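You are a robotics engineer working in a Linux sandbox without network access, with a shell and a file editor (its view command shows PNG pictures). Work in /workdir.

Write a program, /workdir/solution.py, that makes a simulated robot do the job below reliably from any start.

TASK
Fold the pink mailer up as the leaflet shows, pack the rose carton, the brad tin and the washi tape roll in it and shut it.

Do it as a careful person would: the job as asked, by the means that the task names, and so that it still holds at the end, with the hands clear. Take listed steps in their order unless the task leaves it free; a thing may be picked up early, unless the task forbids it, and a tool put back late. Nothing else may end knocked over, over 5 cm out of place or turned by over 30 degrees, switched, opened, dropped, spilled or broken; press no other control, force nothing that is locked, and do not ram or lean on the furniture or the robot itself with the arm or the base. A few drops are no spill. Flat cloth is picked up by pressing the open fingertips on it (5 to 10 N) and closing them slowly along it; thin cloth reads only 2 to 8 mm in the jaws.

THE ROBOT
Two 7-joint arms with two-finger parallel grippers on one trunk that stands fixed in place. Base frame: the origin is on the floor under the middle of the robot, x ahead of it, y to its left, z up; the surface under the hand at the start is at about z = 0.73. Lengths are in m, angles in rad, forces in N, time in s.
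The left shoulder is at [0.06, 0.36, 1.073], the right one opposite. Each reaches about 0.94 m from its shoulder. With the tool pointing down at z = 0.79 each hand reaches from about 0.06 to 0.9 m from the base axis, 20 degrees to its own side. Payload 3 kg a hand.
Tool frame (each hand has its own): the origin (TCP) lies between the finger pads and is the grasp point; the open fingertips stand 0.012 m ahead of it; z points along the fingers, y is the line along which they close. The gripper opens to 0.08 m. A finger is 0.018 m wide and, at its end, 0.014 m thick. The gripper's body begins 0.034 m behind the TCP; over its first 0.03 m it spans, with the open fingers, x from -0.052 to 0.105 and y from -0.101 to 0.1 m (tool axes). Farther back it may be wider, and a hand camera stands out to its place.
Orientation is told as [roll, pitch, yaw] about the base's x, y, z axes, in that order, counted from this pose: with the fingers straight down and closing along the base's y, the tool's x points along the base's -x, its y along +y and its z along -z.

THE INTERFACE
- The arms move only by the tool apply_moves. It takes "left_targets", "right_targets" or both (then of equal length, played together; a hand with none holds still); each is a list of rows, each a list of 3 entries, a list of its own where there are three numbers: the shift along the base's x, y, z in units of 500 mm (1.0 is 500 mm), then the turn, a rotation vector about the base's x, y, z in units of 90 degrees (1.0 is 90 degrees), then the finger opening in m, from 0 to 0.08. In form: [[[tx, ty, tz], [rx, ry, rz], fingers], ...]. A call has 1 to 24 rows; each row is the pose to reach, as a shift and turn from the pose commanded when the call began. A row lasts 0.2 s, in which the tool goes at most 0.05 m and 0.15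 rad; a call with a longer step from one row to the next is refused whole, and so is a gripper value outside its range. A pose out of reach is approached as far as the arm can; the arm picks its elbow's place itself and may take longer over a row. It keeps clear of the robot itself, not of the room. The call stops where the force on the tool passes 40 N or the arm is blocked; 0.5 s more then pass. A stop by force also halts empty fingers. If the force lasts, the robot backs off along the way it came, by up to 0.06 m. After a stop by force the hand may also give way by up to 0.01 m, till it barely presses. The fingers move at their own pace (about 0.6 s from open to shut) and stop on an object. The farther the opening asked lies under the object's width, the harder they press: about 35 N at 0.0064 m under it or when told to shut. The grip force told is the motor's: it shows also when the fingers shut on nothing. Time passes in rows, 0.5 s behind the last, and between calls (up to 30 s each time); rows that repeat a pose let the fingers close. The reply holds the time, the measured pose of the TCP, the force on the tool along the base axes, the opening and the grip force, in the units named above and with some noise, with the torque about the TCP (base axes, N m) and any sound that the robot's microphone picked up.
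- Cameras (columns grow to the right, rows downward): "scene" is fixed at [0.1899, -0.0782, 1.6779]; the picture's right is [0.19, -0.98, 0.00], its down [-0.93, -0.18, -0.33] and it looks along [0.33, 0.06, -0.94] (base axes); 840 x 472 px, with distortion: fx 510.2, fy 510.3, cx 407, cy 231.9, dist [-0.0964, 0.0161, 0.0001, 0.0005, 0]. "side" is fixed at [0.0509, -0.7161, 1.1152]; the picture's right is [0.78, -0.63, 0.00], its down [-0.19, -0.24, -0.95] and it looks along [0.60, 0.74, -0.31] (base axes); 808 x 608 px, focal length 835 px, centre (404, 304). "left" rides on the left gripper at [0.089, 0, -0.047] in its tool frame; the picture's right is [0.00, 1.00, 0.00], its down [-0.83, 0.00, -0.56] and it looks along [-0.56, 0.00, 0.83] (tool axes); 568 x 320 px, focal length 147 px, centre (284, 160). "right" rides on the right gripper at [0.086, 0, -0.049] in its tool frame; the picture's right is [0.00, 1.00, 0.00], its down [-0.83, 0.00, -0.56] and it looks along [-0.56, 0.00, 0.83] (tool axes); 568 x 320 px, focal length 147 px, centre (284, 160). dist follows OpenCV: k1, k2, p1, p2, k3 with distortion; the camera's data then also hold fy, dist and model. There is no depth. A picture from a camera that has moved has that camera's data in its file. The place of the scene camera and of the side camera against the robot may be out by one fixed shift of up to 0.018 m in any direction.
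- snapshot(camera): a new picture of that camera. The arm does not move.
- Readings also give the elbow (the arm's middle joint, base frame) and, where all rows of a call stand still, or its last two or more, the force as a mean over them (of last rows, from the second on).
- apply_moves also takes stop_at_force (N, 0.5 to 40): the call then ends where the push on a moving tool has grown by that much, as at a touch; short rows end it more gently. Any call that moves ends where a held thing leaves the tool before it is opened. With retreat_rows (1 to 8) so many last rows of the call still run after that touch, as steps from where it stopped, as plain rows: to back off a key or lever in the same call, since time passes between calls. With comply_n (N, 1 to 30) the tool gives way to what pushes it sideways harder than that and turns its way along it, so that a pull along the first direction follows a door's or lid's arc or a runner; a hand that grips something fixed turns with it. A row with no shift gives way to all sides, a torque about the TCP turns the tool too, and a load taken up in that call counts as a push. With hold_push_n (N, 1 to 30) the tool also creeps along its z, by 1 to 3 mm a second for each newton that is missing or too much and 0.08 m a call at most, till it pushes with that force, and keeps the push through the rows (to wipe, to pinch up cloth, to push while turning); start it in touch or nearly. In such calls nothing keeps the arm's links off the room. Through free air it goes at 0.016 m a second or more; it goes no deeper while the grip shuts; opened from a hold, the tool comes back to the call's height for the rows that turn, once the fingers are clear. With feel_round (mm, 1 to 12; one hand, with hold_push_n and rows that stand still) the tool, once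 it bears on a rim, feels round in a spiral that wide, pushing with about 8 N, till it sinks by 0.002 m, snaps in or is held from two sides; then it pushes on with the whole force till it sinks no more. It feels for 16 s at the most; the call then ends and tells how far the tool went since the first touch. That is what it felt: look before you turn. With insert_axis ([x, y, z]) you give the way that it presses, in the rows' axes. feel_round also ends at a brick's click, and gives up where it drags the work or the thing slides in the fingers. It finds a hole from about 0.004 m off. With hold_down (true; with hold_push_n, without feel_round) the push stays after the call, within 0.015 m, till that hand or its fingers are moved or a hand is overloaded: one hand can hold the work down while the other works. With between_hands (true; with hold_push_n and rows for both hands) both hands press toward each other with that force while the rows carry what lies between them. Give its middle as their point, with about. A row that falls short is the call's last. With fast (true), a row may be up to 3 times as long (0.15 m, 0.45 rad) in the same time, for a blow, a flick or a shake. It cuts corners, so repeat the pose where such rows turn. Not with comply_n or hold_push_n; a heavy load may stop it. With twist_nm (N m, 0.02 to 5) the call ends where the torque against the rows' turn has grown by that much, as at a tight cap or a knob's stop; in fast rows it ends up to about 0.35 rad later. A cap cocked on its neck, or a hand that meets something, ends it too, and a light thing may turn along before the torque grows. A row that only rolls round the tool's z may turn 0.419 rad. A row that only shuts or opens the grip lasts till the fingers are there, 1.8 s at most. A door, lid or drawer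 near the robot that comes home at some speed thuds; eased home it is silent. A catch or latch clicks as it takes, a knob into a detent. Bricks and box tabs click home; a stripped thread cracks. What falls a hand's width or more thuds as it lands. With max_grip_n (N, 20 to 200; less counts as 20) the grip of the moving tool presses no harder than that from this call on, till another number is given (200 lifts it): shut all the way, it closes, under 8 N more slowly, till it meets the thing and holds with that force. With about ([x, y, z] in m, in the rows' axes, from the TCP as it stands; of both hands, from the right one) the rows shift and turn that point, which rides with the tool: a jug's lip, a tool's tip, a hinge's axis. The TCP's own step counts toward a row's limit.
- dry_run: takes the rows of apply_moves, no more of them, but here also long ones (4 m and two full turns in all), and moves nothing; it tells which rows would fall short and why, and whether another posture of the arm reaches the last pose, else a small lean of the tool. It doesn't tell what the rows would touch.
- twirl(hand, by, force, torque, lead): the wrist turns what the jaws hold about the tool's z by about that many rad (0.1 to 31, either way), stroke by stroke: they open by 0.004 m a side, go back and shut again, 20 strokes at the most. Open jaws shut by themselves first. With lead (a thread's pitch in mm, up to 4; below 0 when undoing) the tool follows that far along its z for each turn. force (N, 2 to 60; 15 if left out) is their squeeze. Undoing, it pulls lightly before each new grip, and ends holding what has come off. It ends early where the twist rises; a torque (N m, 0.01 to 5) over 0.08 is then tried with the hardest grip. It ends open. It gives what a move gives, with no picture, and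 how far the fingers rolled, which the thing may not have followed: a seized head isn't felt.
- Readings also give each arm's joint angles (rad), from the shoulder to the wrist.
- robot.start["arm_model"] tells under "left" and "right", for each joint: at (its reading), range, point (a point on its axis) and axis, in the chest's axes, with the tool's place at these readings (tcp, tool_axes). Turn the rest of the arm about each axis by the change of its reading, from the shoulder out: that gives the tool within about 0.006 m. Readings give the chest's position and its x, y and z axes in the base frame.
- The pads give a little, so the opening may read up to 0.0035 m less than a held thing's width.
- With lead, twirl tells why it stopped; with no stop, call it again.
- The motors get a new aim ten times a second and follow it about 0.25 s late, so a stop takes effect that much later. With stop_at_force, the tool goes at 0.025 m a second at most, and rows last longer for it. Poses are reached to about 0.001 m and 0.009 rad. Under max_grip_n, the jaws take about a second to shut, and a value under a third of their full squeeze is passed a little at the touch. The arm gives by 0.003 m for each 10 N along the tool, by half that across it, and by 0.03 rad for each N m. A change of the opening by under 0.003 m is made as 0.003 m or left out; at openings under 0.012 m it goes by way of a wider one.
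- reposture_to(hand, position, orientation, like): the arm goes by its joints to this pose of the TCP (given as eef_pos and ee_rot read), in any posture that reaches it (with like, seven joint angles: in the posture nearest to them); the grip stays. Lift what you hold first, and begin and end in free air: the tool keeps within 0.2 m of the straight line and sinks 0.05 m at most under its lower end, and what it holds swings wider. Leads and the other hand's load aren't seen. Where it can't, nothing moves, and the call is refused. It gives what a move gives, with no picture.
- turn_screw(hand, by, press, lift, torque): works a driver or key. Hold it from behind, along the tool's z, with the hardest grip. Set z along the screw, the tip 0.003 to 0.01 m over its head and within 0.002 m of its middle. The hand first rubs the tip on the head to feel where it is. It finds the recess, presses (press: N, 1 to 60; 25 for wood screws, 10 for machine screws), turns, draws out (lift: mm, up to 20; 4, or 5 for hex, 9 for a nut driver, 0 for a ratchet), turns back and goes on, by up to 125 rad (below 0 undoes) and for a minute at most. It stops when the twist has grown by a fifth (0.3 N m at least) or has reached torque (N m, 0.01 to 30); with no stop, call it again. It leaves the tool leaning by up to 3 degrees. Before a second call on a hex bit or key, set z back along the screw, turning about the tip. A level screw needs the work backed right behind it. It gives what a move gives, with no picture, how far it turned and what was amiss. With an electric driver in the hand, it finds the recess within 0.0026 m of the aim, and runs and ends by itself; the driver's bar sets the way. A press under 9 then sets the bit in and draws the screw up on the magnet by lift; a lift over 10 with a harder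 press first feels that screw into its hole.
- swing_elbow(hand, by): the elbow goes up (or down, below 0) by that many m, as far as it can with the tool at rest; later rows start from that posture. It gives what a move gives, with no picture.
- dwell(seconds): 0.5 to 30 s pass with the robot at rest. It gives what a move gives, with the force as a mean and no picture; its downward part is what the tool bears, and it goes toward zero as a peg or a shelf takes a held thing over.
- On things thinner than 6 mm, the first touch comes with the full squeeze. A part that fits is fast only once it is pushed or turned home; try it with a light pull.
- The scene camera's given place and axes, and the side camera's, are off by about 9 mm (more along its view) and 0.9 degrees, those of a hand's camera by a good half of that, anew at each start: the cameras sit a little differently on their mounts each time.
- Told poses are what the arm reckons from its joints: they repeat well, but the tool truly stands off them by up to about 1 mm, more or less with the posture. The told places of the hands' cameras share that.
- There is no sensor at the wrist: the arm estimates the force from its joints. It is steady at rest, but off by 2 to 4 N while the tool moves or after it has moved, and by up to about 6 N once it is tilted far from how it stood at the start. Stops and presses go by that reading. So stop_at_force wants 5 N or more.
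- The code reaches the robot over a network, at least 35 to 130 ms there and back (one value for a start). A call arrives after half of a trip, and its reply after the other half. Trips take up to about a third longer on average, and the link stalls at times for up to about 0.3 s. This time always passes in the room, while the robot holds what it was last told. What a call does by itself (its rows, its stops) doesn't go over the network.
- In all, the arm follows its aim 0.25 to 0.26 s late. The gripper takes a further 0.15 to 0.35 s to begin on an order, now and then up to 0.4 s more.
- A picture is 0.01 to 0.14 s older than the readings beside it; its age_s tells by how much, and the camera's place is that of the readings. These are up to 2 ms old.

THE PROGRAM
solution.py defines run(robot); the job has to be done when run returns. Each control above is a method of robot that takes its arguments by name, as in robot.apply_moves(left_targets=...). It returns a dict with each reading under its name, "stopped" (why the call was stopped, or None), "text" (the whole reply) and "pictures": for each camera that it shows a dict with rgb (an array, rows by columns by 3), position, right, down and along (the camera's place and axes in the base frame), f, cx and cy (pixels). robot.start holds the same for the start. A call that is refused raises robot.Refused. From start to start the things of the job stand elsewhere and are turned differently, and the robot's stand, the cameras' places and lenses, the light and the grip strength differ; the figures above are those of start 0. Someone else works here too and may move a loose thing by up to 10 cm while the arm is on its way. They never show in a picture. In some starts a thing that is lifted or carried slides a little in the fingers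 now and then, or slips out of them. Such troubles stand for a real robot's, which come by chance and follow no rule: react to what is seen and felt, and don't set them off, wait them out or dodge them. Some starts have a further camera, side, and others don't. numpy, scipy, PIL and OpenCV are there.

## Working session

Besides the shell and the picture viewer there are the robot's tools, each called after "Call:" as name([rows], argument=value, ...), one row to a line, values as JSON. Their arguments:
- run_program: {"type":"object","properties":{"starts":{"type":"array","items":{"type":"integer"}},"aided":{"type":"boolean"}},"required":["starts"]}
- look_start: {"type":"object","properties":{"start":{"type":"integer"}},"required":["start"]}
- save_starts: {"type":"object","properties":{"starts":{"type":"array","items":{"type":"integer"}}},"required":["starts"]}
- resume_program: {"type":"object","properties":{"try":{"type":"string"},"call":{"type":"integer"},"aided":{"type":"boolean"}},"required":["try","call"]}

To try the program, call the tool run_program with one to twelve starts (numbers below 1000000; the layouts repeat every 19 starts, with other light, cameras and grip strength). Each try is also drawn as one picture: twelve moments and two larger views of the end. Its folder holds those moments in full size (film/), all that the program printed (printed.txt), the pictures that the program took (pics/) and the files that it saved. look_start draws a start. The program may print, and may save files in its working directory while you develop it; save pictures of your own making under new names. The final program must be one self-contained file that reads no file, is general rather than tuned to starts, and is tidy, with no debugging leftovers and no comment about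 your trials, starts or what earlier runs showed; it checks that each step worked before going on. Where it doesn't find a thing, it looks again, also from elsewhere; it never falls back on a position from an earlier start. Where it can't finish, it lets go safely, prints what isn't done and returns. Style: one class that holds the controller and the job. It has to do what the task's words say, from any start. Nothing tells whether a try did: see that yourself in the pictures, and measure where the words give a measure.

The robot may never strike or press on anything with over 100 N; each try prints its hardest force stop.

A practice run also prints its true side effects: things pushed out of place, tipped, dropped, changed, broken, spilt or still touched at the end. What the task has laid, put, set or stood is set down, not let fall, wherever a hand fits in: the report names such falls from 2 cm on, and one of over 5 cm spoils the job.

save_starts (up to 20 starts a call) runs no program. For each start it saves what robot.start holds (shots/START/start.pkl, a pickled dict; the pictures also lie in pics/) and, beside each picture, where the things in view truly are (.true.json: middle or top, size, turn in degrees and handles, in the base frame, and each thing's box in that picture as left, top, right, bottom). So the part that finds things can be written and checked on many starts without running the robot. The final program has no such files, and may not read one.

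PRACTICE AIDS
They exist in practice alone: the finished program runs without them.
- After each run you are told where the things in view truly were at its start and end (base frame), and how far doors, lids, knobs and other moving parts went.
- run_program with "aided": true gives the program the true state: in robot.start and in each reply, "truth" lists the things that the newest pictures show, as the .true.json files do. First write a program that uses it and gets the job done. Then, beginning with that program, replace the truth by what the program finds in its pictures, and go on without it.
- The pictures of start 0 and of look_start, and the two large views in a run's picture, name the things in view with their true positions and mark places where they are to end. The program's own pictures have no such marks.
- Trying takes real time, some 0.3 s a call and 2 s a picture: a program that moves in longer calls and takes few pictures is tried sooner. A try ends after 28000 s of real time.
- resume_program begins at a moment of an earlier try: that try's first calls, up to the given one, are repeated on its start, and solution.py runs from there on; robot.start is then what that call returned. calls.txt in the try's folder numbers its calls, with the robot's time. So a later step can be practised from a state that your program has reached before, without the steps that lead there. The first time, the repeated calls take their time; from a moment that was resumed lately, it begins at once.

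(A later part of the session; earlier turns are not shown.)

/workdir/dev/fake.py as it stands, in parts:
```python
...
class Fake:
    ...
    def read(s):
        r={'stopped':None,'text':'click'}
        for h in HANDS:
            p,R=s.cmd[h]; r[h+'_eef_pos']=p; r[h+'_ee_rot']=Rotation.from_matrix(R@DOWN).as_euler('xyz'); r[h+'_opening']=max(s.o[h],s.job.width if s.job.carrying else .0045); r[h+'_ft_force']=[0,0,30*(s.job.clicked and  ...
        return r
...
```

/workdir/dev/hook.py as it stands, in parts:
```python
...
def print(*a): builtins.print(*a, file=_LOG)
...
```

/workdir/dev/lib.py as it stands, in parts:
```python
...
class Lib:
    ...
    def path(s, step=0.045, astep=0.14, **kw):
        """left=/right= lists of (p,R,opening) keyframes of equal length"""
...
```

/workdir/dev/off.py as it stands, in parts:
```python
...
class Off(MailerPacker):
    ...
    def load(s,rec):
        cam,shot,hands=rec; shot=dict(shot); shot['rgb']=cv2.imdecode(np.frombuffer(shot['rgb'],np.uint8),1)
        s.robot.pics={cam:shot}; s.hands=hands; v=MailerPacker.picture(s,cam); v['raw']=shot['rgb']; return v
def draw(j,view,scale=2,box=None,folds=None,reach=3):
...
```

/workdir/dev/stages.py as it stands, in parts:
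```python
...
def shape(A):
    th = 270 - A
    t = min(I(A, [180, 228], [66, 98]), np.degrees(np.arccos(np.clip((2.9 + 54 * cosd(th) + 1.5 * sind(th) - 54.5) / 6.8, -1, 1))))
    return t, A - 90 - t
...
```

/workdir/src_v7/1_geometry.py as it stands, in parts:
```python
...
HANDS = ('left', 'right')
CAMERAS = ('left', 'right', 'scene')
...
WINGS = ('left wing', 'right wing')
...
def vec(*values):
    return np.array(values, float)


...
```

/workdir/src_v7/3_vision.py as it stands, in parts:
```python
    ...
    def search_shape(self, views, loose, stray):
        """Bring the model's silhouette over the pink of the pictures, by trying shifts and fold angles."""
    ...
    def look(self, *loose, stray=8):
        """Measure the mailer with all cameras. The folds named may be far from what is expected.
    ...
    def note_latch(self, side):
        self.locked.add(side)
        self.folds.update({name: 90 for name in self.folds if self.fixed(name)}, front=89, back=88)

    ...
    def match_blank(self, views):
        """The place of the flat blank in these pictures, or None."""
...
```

```bash
cd /workdir && cat dev/rp.py; cat dev/hook.py
```

```text
"""python3 dev/rp.py RUNGLOB [all] -> redo find_blank's fit and every look() of these runs with the present code"""
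exec(open('/workdir/dev/scene.py').read().split('E=collections')[0])
from multiprocessing import Pool
def short(n): return ''.join(w[0].upper() for w in n.split()[:-1]) + n.split()[-1][:3]
class R(Off):
    def picture(s,c): return s.views[c]
    def fit_model(s,*a,**k): s.q=super().fit_model(*a,**k); return s.q
def one(D):
    out=[]; E=[]; g=glob.glob(D+'/find_*.pkl')
    if not g: return out,E
    d=pickle.load(open(g[0],'rb')); j=R(); V=[j.load(r) for r in d['shots']]; j.box=j.match_blank(V[:3]); t=d['truth']
    if j.box is None: return [D[14:]+' NO BLANK'],E
    line='%s gains %s match %s'%(D[14:],[np.log(v).astype(float)[[0,2]].round(2).tolist() for v in j.gains.values()],j.box)
    if len(V)<9 or d['box'] is None: return [line],E
    if len(V)>9: j.box=j.match_blank(V[-9:-6]); V=V[-9:]
    j.search_shape(V[3:],(),16); q=j.fit_model(V,{},CAMERAS,(12,8,8,5,3,2,2)); j.map_table(V)
    e=j.box-t['box'] if t and t['box'] is not None else np.zeros(3); e[2]=wrap(e[2]); out.append(line+' q %.2f %s board %s'%(q,e,j.board))
    for f in sorted(glob.glob(D+'/look_*.pkl')):
        d=pickle.load(open(f,'rb')); t=d['truth']; j.views={r[0]:j.load(r) for r in d['shots']}
        if 'scene' not in j.views:
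            try: j.views['scene']=j.load(('scene',scene_shot(D,d['call']),d['shots'][0][2]))
            except Exception: continue
        j.box,j.folds=d['before'][0].copy(),dict(d['before'][1]); j.locked=d.get('locked') or {s for s,n in SIDES.items() if abs(j.folds[n+' inner']-90)<4 and abs(j.folds[n+' outer']-90)<4}
        try: j.look(*d['loose'],**d['kw']); ok=''
        except RuntimeError: ok='FAILED'
        if t and t['box'] is not None:
            e=j.box-t['box']; bad={n:j.folds[n]-v for n,v in t['folds'].items() if abs(j.folds[n]-v)>7 and n in d['loose']}
            if np.abs(e).max()<8: E.append(np.r_[e,j.q])
            if 'all' in sys.argv or ok or np.abs(e).max()>2.5 or bad: out.append('   %s %-13s q %.2f %s %s %s'%(f[-8:-4],d['caller'],j.q,ok,e,' '.join('%s %.0f%+.0f'%(short(n),t['folds'][n],x) for n,x in bad.items())))
        elif 'all' in sys.argv or ok: out.append('   %s %-13s q %.2f %s %s %s'%(f[-8:-4],d['caller'],j.q,ok,j.box,' '.join('%s %.0f'%(short(n),j.folds[n]) for n in d['loose'])))
    return out,E
if __name__=='__main__':
    with Pool(os.cpu_count()) as p: res=p.map(one,sorted(glob.glob('/workdir/runs/'+sys.argv[1])))
    for o,_ in res: print('\n'.join(o))
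    E=np.array([e for _,x in res for e in x])
    if len(E): print('n',len(E),'rms',np.sqrt((E**2).mean(0)).round(2).tolist(),'mean',E.mean(0).round(2).tolist())


# ====================================================================== DEV HOOK (not in the final program)
import pickle, time, base64, traceback, zlib
np.set_printoptions(precision=1, suppress=True, linewidth=220)
TN = {'front': 'front wall', 'back': 'back wall', 'lid': 'lid', 'tuck': 'tuck flap'}
for _h in HANDS:
    TN.update({f'{_h} front ear': f'{_h} front ear', f'{_h} back ear': f'{_h} back ear', f'{_h} wing': f'{_h} lid wing',
               f'{_h} outer': f'{_h} outer wall', f'{_h} top': f'{_h} wall top', f'{_h} inner': f'{_h} inner wall'})
import builtins
_LOG = open('log.txt', 'w', buffering=1)
def print(*a): builtins.print(*a, file=_LOG)
def short(n): return ''.join(w[0].upper() for w in n.split()[:-1]) + n.split()[-1][:3]
def pack_shot(shot):
    d = dict(shot); d['rgb'] = cv2.imencode('.png', shot['rgb'])[1].tobytes(); return d
class Proxy:
    def __init__(s, r): s.r, s.n, s.start, s.Refused, s.T, s.t, s.peak = r, 0, r.start, r.Refused, {}, 0, 0
    def __getattr__(s, name):
        def call(**k):
            s.n += 1
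            rep = getattr(s.r, name)(**k)
            if name == 'snapshot':
                s.shot = rep['pictures'][k['camera']]; t = rep.get('truth') or []
                if isinstance(t, dict): t = [x for v in t.values() for x in (v.get('things', []) if isinstance(v, dict) else v if isinstance(v, list) else [])]
                s.T.update({x['name']: x for x in t})
            else:
                s.t = rep.get('clock', s.t)
                where = ' '.join('%s:%d' % (f.name, f.lineno) for f in traceback.extract_stack()[-6:-1] if f.name not in ('move', 'go', 'work', 'run', 'call', 'lift'))
                if rep['stopped']: print('   #%d STOP %s [%s]' % (s.n, rep['stopped'][:150], where))
                if 'heard' in rep['text']: print('   #%d %s' % (s.n, rep['text'][rep['text'].index('heard'):][:50].split('\n')[0]))
                f = [np.linalg.norm(rep[h + '_ft_force']) for h in HANDS]
                if DEV.get('heights') and min(rep[h + '_eef_pos'][2] for h in HANDS) < .747: print('   #%d z' % s.n, [round(rep[h + '_eef_pos'][2] * 1000 - 742, 1) for h in HANDS], [np.round(rep[h + '_ft_force']).tolist() for h in HANDS])
                if DEV.get('trace') and any(t in where for t in DEV['trace'].split(',')): print('   #%d' % s.n, where.split()[-1], ' '.join('%s z%.1f o%.1f g%.0f %s' % (h[0], rep[h + '_eef_pos'][2] * 1000 - 730, rep[h + '_opening'] * 1000, rep[h + '_grasp_force'], np.round(rep[h + '_ft_force']).astype(int)) for h in HANDS))
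                if DEV.get('joints') and any(t in where for t in DEV['joints'].split(',')): print('   #%d' % s.n, where.split()[-1], *[np.round(rep[h + '_joint angles'], 1) for h in HANDS])
                for h in HANDS:
                    q = np.array(rep[h + '_joint angles']); lim = np.array(s.start['arm_model'][h]['range']) if 'arm_model' in s.start else None
                    m = np.minimum(q - lim[:, 0], lim[:, 1] - q) if lim is not None else [9]
                    if min(m) < .12: print('   #%d LIMIT %s j%d %.2f [%s]' % (s.n, h, np.argmin(m) + 1, min(m), where))
                if max(f) > 26 or 'hold_push_n' in k: print('   #%d force %s [%s]' % (s.n, np.round(f), where))
            return rep
        return call
class Dev(MailerPacker):
    def __init__(s, robot):
        p = Proxy(robot)
        if DEV.get('state'):
            eye = (robot.start.get('pictures') or {}).get('scene'); extra = 0
            if eye is None: eye = robot.snapshot(camera='scene')['pictures']['scene']; extra = 1
            st = pickle.loads(zlib.decompress(base64.b64decode(min(DEV['state'], key=lambda k: np.linalg.norm(np.subtract(k[0], eye['position'])))[1]))); p.n = st.pop('call') + extra; s.skip = st.pop('what')
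            if st['obstacles'] is not None:
                b, c, _ = st['obstacles']; st['obstacles'] = b, c + np.dstack([*np.meshgrid(5. * np.arange(b.shape[1]), 5. * np.arange(b.shape[0])), np.zeros(b.shape)])
            s.__dict__.update(st); s.robot = p; s.pattern, s.rim = s.sample_pattern()
        else: super().__init__(p); s.skip = None
        s.shots = []
    def picture(s, camera):
        v = super().picture(camera); s.shots.append((camera, pack_shot(s.robot.shot), v['hands'])); v['shot'] = s.shots[-1]; return v
    def truth(s, extra=('scene',)):
        if not DEV.get('aided'): return None
        for c in extra: s.robot.snapshot(camera=c)
        T = s.robot.T; b = T.get('pink mailer')
        box = None if b is None else vec(b['centre'][0] * 1000, b['centre'][1] * 1000, s.box[2] + wrap(b['yaw'] - s.box[2]) if s.box is not None else b['yaw'])
        return dict(box=box, tilt=b and b['tilt'], folds={k: T['pink mailer ' + n]['now'] for k, n in TN.items() if 'pink mailer ' + n in T},
                    things={n: vec(T[n]['centre'][0] * 1000, T[n]['centre'][1] * 1000, T[n]['yaw'], T[n]['centre'][2] * 1000 - 730, T[n]['tilt']) for n in THINGS if n in T})
    def dump(s, kind, **d): pickle.dump(dict(d, mounts=s.mounts, call=s.robot.n), open('%s_%04d.pkl' % (kind, s.robot.n), 'wb'))
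    def peek(s, tag, *cams):
        s.robot.T = {}; t = s.truth(cams or ('scene', 'left', 'right'))
        if t: print('   peek', tag, '#%d' % s.robot.n, t['box'] - s.box, t['tilt'], ' '.join('%s %.*f' % (short(k), 1 if DEV.get('fine') else 0, v) for k, v in t['folds'].items() if abs(v) > 2 and re.search(DEV.get('only', ''), short(k))), s.force('left').round(), s.force('right').round(),
                    *(['%s z%.1f o%.1f g%.0f' % (h[0], s.measured(h)[0][2], s.measured(h)[2], s.reading[h + '_grasp_force']) for h in HANDS] if DEV.get('fine') else []))
    def look(s, *loose, **k):
        s.robot.T = {}; s.shots = []; before = s.box.copy(), dict(s.folds); err = None; t0 = time.process_time()
        try: super().look(*loose, **k)
        except RuntimeError as e: err = e
        dt = time.process_time() - t0; t = s.truth(()); caller = traceback.extract_stack()[-2].name
        s.dump('look', shots=s.shots, before=before, after=(s.box.copy(), dict(s.folds)), loose=loose, kw=k, truth=t, caller=caller, locked=set(s.locked))
        line = '  #%d t=%.0f %s %.1fs q=%.2f %s' % (s.robot.n, s.robot.t, caller, dt, s.quality, 'FAILED' if err else '')
        if t and t['box'] is not None:
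            d = s.box - t['box']; bad = {n: s.folds[n] - v for n, v in t['folds'].items() if abs(s.folds[n] - v) > 4}
            print(line, t['box'], 'tilt %d' % t['tilt'] if t['tilt'] else '', 'moved', t['box'] - before[0], 'err', d, '|', ' '.join('%s %.0f' % (short(n), t['folds'][n]) for n in (loose if len(loose) < 9 else t['folds']) if n in t['folds']), '|', ' '.join('%s %.0f%+.0f' % (short(n), t['folds'][n], e) for n, e in bad.items()))
            if DEV.get('override') and (err or np.abs(d).max() > 3 or any(abs(e) > 7 for e in bad.values())):
                print('     OVERRIDE'); err = None; s.folds.update(t['folds'])
                if np.abs(d).max() > 2: s.box = t['box']
        else: print(line, s.box, 'moved', s.box - before[0], ' '.join('%s %.0f' % (short(n), s.folds[n]) for n in loose))
        if err: raise err
    def go(s, *a, **k):
        super().go(*a, **k); f = traceback.extract_stack()[-2]
        if f.name in DEV.get('peek', '').split(','): s.peek('%s:%d' % (f.name, f.lineno))
    def fit_model(s, *a, **k): s.quality = super().fit_model(*a, **k); return s.quality
    def find_blank(s):
        if s.skip: return
        s.quality = 0; t0 = time.process_time()
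        try: super().find_blank()
        finally:
            t = s.truth(); s.dump('find', shots=s.shots, box=s.box, truth=t)
            print('found', s.box, 'q=%.2f' % s.quality, '%.0fs' % (time.process_time() - t0), t and t['box'], {k: v.round(1).tolist() for k, v in s.mounts.items()}, s.board)
    def spot_things(s, middle, size):
        old = dict(s.things); s.shots = []; super().spot_things(middle, size); s.robot.T = {}; t = s.truth(('left', 'scene'))
        f = {n: v for n, v in s.things.items() if old.get(n) is not v}
        s.dump('spot', shots=s.shots, middle=middle, size=size, found=f, truth=t, box=s.box)
        near = {n: v for n, v in (t['things'] if t else {}).items() if np.abs(v[:2] - middle[:2]).max() < size / 2 - 20}
        def err(n, v):
            e = v - t['things'][n][:4] + vec(0, 0, 0, 10.25); e[2] = wrap(e[2], 180) * ('carton' in n); return e.round(1).tolist()
        print('  #%d spot %d' % (s.robot.n, size), ' '.join('%s %s%s' % (n.split()[-1], 'err%s' % err(n, v) if t and n in t['things'] else v.round().tolist(), ' in%s' % s.in_box(v).round() if s.inside(v) else '') for n, v in f.items()), *(['MISSING', [n for n in near if n not in f]] if set(near) - set(f) else []))
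    def next_step(s):
        step = super().next_step()
        if not step: return
        what = step[0]; st = {k: v for k, v in s.__dict__.items() if k not in ('robot', 'pattern', 'rim', 'shots', 'skip')}
        st['reading'] = {k: v for k, v in st['reading'].items() if k not in ('pictures', 'truth')}
        pickle.dump(dict(st, call=s.robot.n, what=what), open('state_%04d_%s.pkl' % (s.robot.n, what.replace(' ', '_')), 'wb'))
        if DEV.get('until') == what: raise SystemExit
        print('== #%d t=%.0f %s' % (s.robot.n, s.robot.t, what)); return step
    def recover(s):
        s.peek('trouble')
        if DEV.get('norecover'): raise SystemExit
        super().recover()
def run(robot):
    try: Dev(robot).run()
    except SystemExit: print('dev end')
    except Exception: print(traceback.format_exc())
    builtins.print(open('log.txt').read().split('\n')[-2][:150])
```

```bash
cd /workdir && cat > /tmp/m.py <<'EOF'
import sys,cv2,numpy as np
D=sys.argv[1]; names=sys.argv[2:]
ims=[]
for n in names:
    im=cv2.imread('/workdir/runs/%s/pics/%s.png'%(D,n))
    if 'scene' in n:
        im=cv2.resize(im,(568,320))
    else:
        h,w=im.shape[:2]; im=cv2.resize(im[h//2-110:h//2+70,w//2-160:w//2+160],(568,320),interpolation=cv2.INTER_CUBIC)
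    cv2.putText(im,n,(5,20),0,.7,(255,255,255),2); ims.append(im)
while len(ims)%3: ims.append(ims[0]*0)
cv2.imwrite('/tmp/w.png',np.vstack([np.hstack(ims[i:i+3]) for i in range(0,len(ims),3)]))
EOF
python3 /tmp/m.py 074_start160 507_left 508_right 509_scene 542_left 543_right 544_scene 549_left 550_right 551_scene 579_left 580_right 581_scene
```

```text
(no output)
```

View /tmp/w.png

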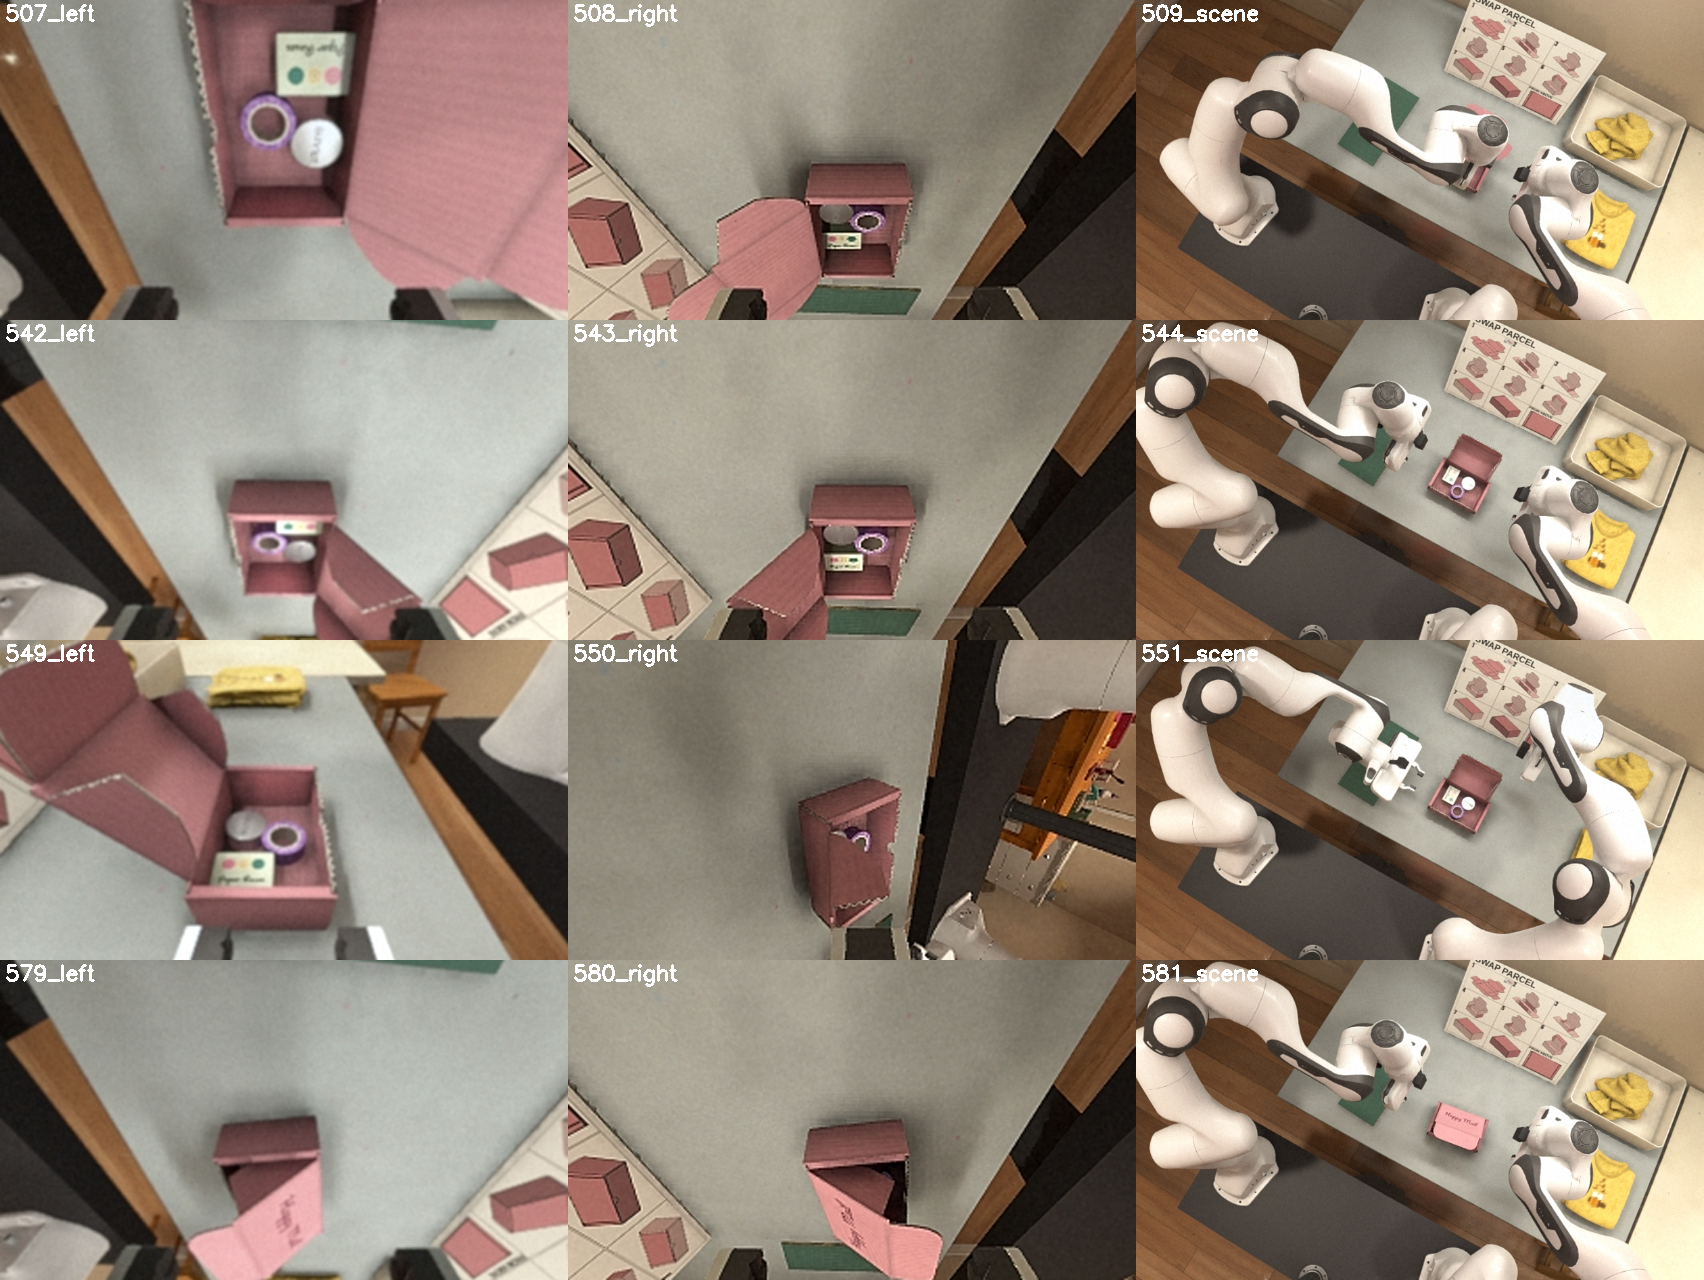

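```bash
cd /workdir && cat dev/scene.py | head -50; cat dev/off.py; cat runs/074_start160/pics/549_left.json; tail -42 runs/074_start171/calls.txt | tr '\n' ';'
```

```text
"""does the scene camera help in look()?"""
exec(open('/workdir/dev/off.py').read())
import os, collections
from PIL import Image
def scene_shot(d,call):
    snaps=[int(l.split()[0]) for l in open(d+'/calls.txt') if 'snapshot' in l]
    pics=[p for p in sorted(glob.glob(d+'/pics/*.png')) if not os.path.basename(p).startswith('000_')]
    p=pics[snaps.index(call)]; assert 'scene' in p,p
    s=json.load(open(p[:-3]+'json')); s['rgb']=cv2.imencode('.png',np.array(Image.open(p).convert('RGB')))[1].tobytes(); return s
E=collections.defaultdict(list)
if __name__=='__main__':
  for f in sorted(f for a in sys.argv[1:] for f in glob.glob('/workdir/runs/'+a)):
    d=pickle.load(open(f,'rb')); t=d['truth']
    if not t or t['box'] is None or t['tilt']>1 or np.abs(d['after'][0]-t['box']).max()>6: continue
    j=Off(); j.mounts=d["mounts"]; V=[j.load(r) for r in d["shots"]]
    try: S=j.load(("scene",scene_shot(os.path.dirname(f),d["call"]),d["shots"][0][2]))
    except Exception as e: continue
    row=[]
    for views in (V,V+[S],[S]):
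        j.box,j.folds=d['after'][0].copy(),dict(d['after'][1]); j.fit_model(views,j.slack(d['loose']),(),(3,2,2)); row.append(j.box-t['box'])
    holder=min(HANDS,key=lambda h:d['shots'][0][2][h][0][2]) if min(d['shots'][0][2][h][0][2] for h in HANDS)<170 else '-'
    E[d['caller'],holder].append(np.concatenate(row))
  for k,v in sorted(E.items()):
    v=np.array(v); print('%-14s %-5s n=%3d'%(*k,len(v)),'mean',v.mean(0).reshape(3,3).round(1).tolist(),'rms',np.sqrt((v**2).mean(0)).reshape(3,3).round(1).tolist())
"""offline helpers: load the program's code, replay saved pictures"""
import sys, glob, pickle, json, time, numpy as np
SRC=''.join(open(f).read() for f in sorted(glob.glob('/workdir/src/[1-7]*.py')))
exec(compile(SRC,'SOL','exec'))
np.set_printoptions(precision=1,suppress=True,linewidth=220)
ST=pickle.load(open('/workdir/shots/0/start.pkl','rb'))
class Stub:
    class Refused(Exception): pass
    def __init__(s,start=ST): s.start=start
    def snapshot(s,camera): return {'pictures':{camera:s.pics[camera]}}
class Off(MailerPacker):
    def __init__(s,start=ST): super().__init__(Stub(start)); s.hands=None
    def measured(s,h): return s.hands[h] if getattr(s,'hands',None) else super().measured(h)
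    def load(s,rec):
        cam,shot,hands=rec; shot=dict(shot); shot['rgb']=cv2.imdecode(np.frombuffer(shot['rgb'],np.uint8),1)
        s.robot.pics={cam:shot}; s.hands=hands; v=MailerPacker.picture(s,cam); v['raw']=shot['rgb']; return v
def draw(j,view,scale=2,box=None,folds=None,reach=3):
    im=cv2.resize(np.clip(view.get('raw',view['rgb']),0,255).astype(np.uint8)[...,::-1],None,fx=scale,fy=scale,interpolation=cv2.INTER_CUBIC)
    m=cv2.resize(view['open'],None,fx=scale,fy=scale)<.5; im[m]=(im[m]*.6+[60,30,0]).astype(np.uint8)
    P=j.placed_panels(j.box if box is None else box,j.folds if folds is None else folds); rim=j.match_rim(view,P,reach)
    if rim:
        for p,f,ok,w in zip(rim['pixel'],rim['found'],rim['matched'],rim['weight']):
            good=ok and np.linalg.norm(p-f)<1.2
            cv2.circle(im,tuple((((p+.5)*scale-.5)*4).astype(int)),4,(0,160,0) if good else (0,0,255) if not ok else (255,0,0),-1,cv2.LINE_AA,2)
    return im
{"position": [0.4492, 0.011, 0.9455], "right": [-0.9999, 0.0152, -0.0037], "down": [0.0136, 0.7225, -0.6913], "along": [-0.0078, -0.6912, -0.7226], "f": 146.8, "cx": 284.0, "cy": 160.0, "age_s": 0.03}468 714.8 s snapshot;469 714.8 s snapshot;470 718.2 s reposture_to;471 719.6 s apply_moves;472 723.9 s reposture_to;473 725.1 s apply_moves;474 725.2 s snapshot;475 725.2 s snapshot;476 725.3 s snapshot;477 728.9 s apply_moves;478 729.6 s apply_moves;479 730.4 s apply_moves;480 731.2 s apply_moves;481 731.9 s apply_moves;482 732.7 s apply_moves;483 733.5 s apply_moves;484 736.2 s apply_moves;485 740.3 s apply_moves;486 742.3 s apply_moves;487 746.8 s apply_moves;488 749.2 s apply_moves;489 751.3 s apply_moves;490 752.5 s apply_moves;491 753.9 s apply_moves;492 755.4 s apply_moves;493 756.7 s apply_moves;494 757.5 s apply_moves;495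 758.2 s apply_moves;496 759.0 s apply_moves;497 759.8 s apply_moves;498 760.5 s apply_moves;499 761.3 s apply_moves;500 762.9 s apply_moves;501 763.8 s apply_moves;502 764.8 s apply_moves;503 769.0 s reposture_to;504 770.4 s apply_moves;505 772.4 s reposture_to;506 773.7 s apply_moves;507 773.8 s snapshot;508 773.8 s snapshot;509 773.9 s snapshot;
```

```bash
cd /workdir && cat > dev/fin.py <<'EOF'
"""offline helpers for runs of the final build: Fin(RUN).views(n...) loads pics by number; calibrate() redoes find_blank"""
exec(open('/workdir/dev/off.py').read())
import os
from PIL import Image
CAM=np.array([[0,1,0],[-.83,0,-.56],[-.56,0,.83]]); CAM/=np.linalg.norm(CAM,axis=1,keepdims=True)
class Fin(Off):
    def __init__(s,run):
        super().__init__(); s.D='/workdir/runs/'+run
        s.pics={int(os.path.basename(p)[:3]):p for p in glob.glob(s.D+'/pics/*.png') if '/000_' not in p}; s.order=sorted(s.pics)
    def shot(s,n):
        p=s.pics[n]; d=json.load(open(p[:-3]+'json')); d['rgb']=cv2.imencode('.png',np.array(Image.open(p).convert('RGB')))[1].tobytes(); return os.path.basename(p)[4:-4],d
    def tool(s,n,opening=80):
        c,d=s.shot(n); A=np.array([d['right'],d['down'],d['along']]); R=Rotation.from_matrix(A.T@CAM).as_matrix()
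        return (vec(*d['position'])-vec(0,0,.73))*1000-R@(vec(89,0,-47) if c=='left' else vec(86,0,-49)),R,opening
    def views(s,*ns,openings=(80,80)):
        hands={s.shot(n)[0]:s.tool(n,openings[s.shot(n)[0]=='right']) for n in ns if s.shot(n)[0] in HANDS}
        return [s.load((*s.shot(n),hands)) for n in ns]
    def calibrate(s):
        o=s.order; V=s.views(*o[:3]); s.box=s.match_blank(V)
        for i in (3,5,7): V+=s.views(*o[i:i+2])
        s.search_shape(V[3:],(),16); return s.fit_model(V,{},CAMERAS,(12,8,8,5,3,2,2))
    def picture(s,c): return s.now[c]
    def fit_model(s,*a,**k): s.q=super().fit_model(*a,**k); return s.q
    def see(s,n,*loose,openings=(80,80),**k):
        i=s.order.index(n); s.now={v['camera']:v for v in s.views(*s.order[i:i+3],openings=openings)}
        try: s.look(*loose,**k)
        except RuntimeError: print('FAILED')
        print(n,'q %.2f'%s.q,s.box,{k:round(s.folds[k]) for k in ('front','back','lid','tuck',*WINGS)})
EOF
cat > /tmp/t.py <<'EOF'
exec(open('/workdir/dev/fin.py').read())
j=Fin('074_start160'); print(j.calibrate(),j.box,j.mounts)
j.note_latch(1); j.note_latch(-1); j.folds.update({'lid':-35,'tuck':38,'left wing':97,'right wing':97}); j.box=vec(470,-150,-90)
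j.see(542,'lid','tuck',*WINGS,stray=32)
ims=[[draw(j,j.now[c])[100:540,250:886] for c in HANDS]]
j.see(549,openings=(38,0)); ims.append([draw(j,j.now[c])[100:540,250:886] for c in HANDS])
for n in (579,615,652,688,724):
    j.folds.update({'lid':90,'tuck':89})
    j.see(n,'lid',*WINGS)
    if n==579: ims.append([draw(j,j.now[c])[100:540,250:886] for c in HANDS])
    j.see(n+7,openings=(38,0))
cv2.imwrite('/tmp/w.png',np.vstack([np.hstack(r) for r in ims]))
EOF
python3 /tmp/t.py
```

```text
0.9696611505122144 [ 420.  -229.2  -38.8] {'left': array([-0.2, -1.1,  2.8, -0. , -0. ,  0.2]), 'right': array([-5.4, -2.4, -2.8, -0.4,  0.3, -0.2]), 'scene': array([ 0.3, -0.1, 10.4,  0.4, -0.3, -0.2])}
542 q 0.78 [ 463.9 -168.2  -90.8] {'front': 90, 'back': 89, 'lid': -33, 'tuck': 33, 'left wing': 97, 'right wing': 108}
549 q 0.70 [ 463.8 -168.1  -90.9] {'front': 90, 'back': 89, 'lid': -32, 'tuck': 32, 'left wing': 92, 'right wing': 106}
579 q 0.70 [ 458.4 -165.7  -82.4] {'front': 89, 'back': 93, 'lid': 48, 'tuck': 89, 'left wing': 90, 'right wing': 106}
586 q 0.72 [ 457.9 -164.7  -82.3] {'front': 89, 'back': 93, 'lid': 47, 'tuck': 89, 'left wing': 90, 'right wing': 105}
615 q 0.65 [ 450.6 -163.4  -75.8] {'front': 89, 'back': 92, 'lid': 49, 'tuck': 100, 'left wing': 95, 'right wing': 105}
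622 q 0.71 [ 450.8 -163.3  -75.7] {'front': 89, 'back': 93, 'lid': 49, 'tuck': 100, 'left wing': 95, 'right wing': 105}
652 q 0.71 [ 442.9 -164.5  -71.1] {'front': 89, 'back': 92, 'lid': 50, 'tuck': 71, 'left wing': 97, 'right wing': 105}
659 q 0.69 [ 443.8 -164.1  -71. ] {'front': 90, 'back': 93, 'lid': 49, 'tuck': 70, 'left wing': 97, 'right wing': 105}
688 q 0.68 [ 436.2 -163.4  -67.4] {'front': 91, 'back': 93, 'lid': 49, 'tuck': 70, 'left wing': 97, 'right wing': 105}
695 q 0.71 [ 435.8 -162.2  -67.3] {'front': 91, 'back': 93, 'lid': 49, 'tuck': 68, 'left wing': 97, 'right wing': 105}
724 q 0.64 [ 428.9 -164.3  -61.7] {'front': 91, 'back': 93, 'lid': 49, 'tuck': 69, 'left wing': 95, 'right wing': 105}
731 q 0.67 [ 429.1 -164.7  -61.7] {'front': 91, 'back': 93, 'lid': 49, 'tuck': 68, 'left wing': 95, 'right wing': 104}
```

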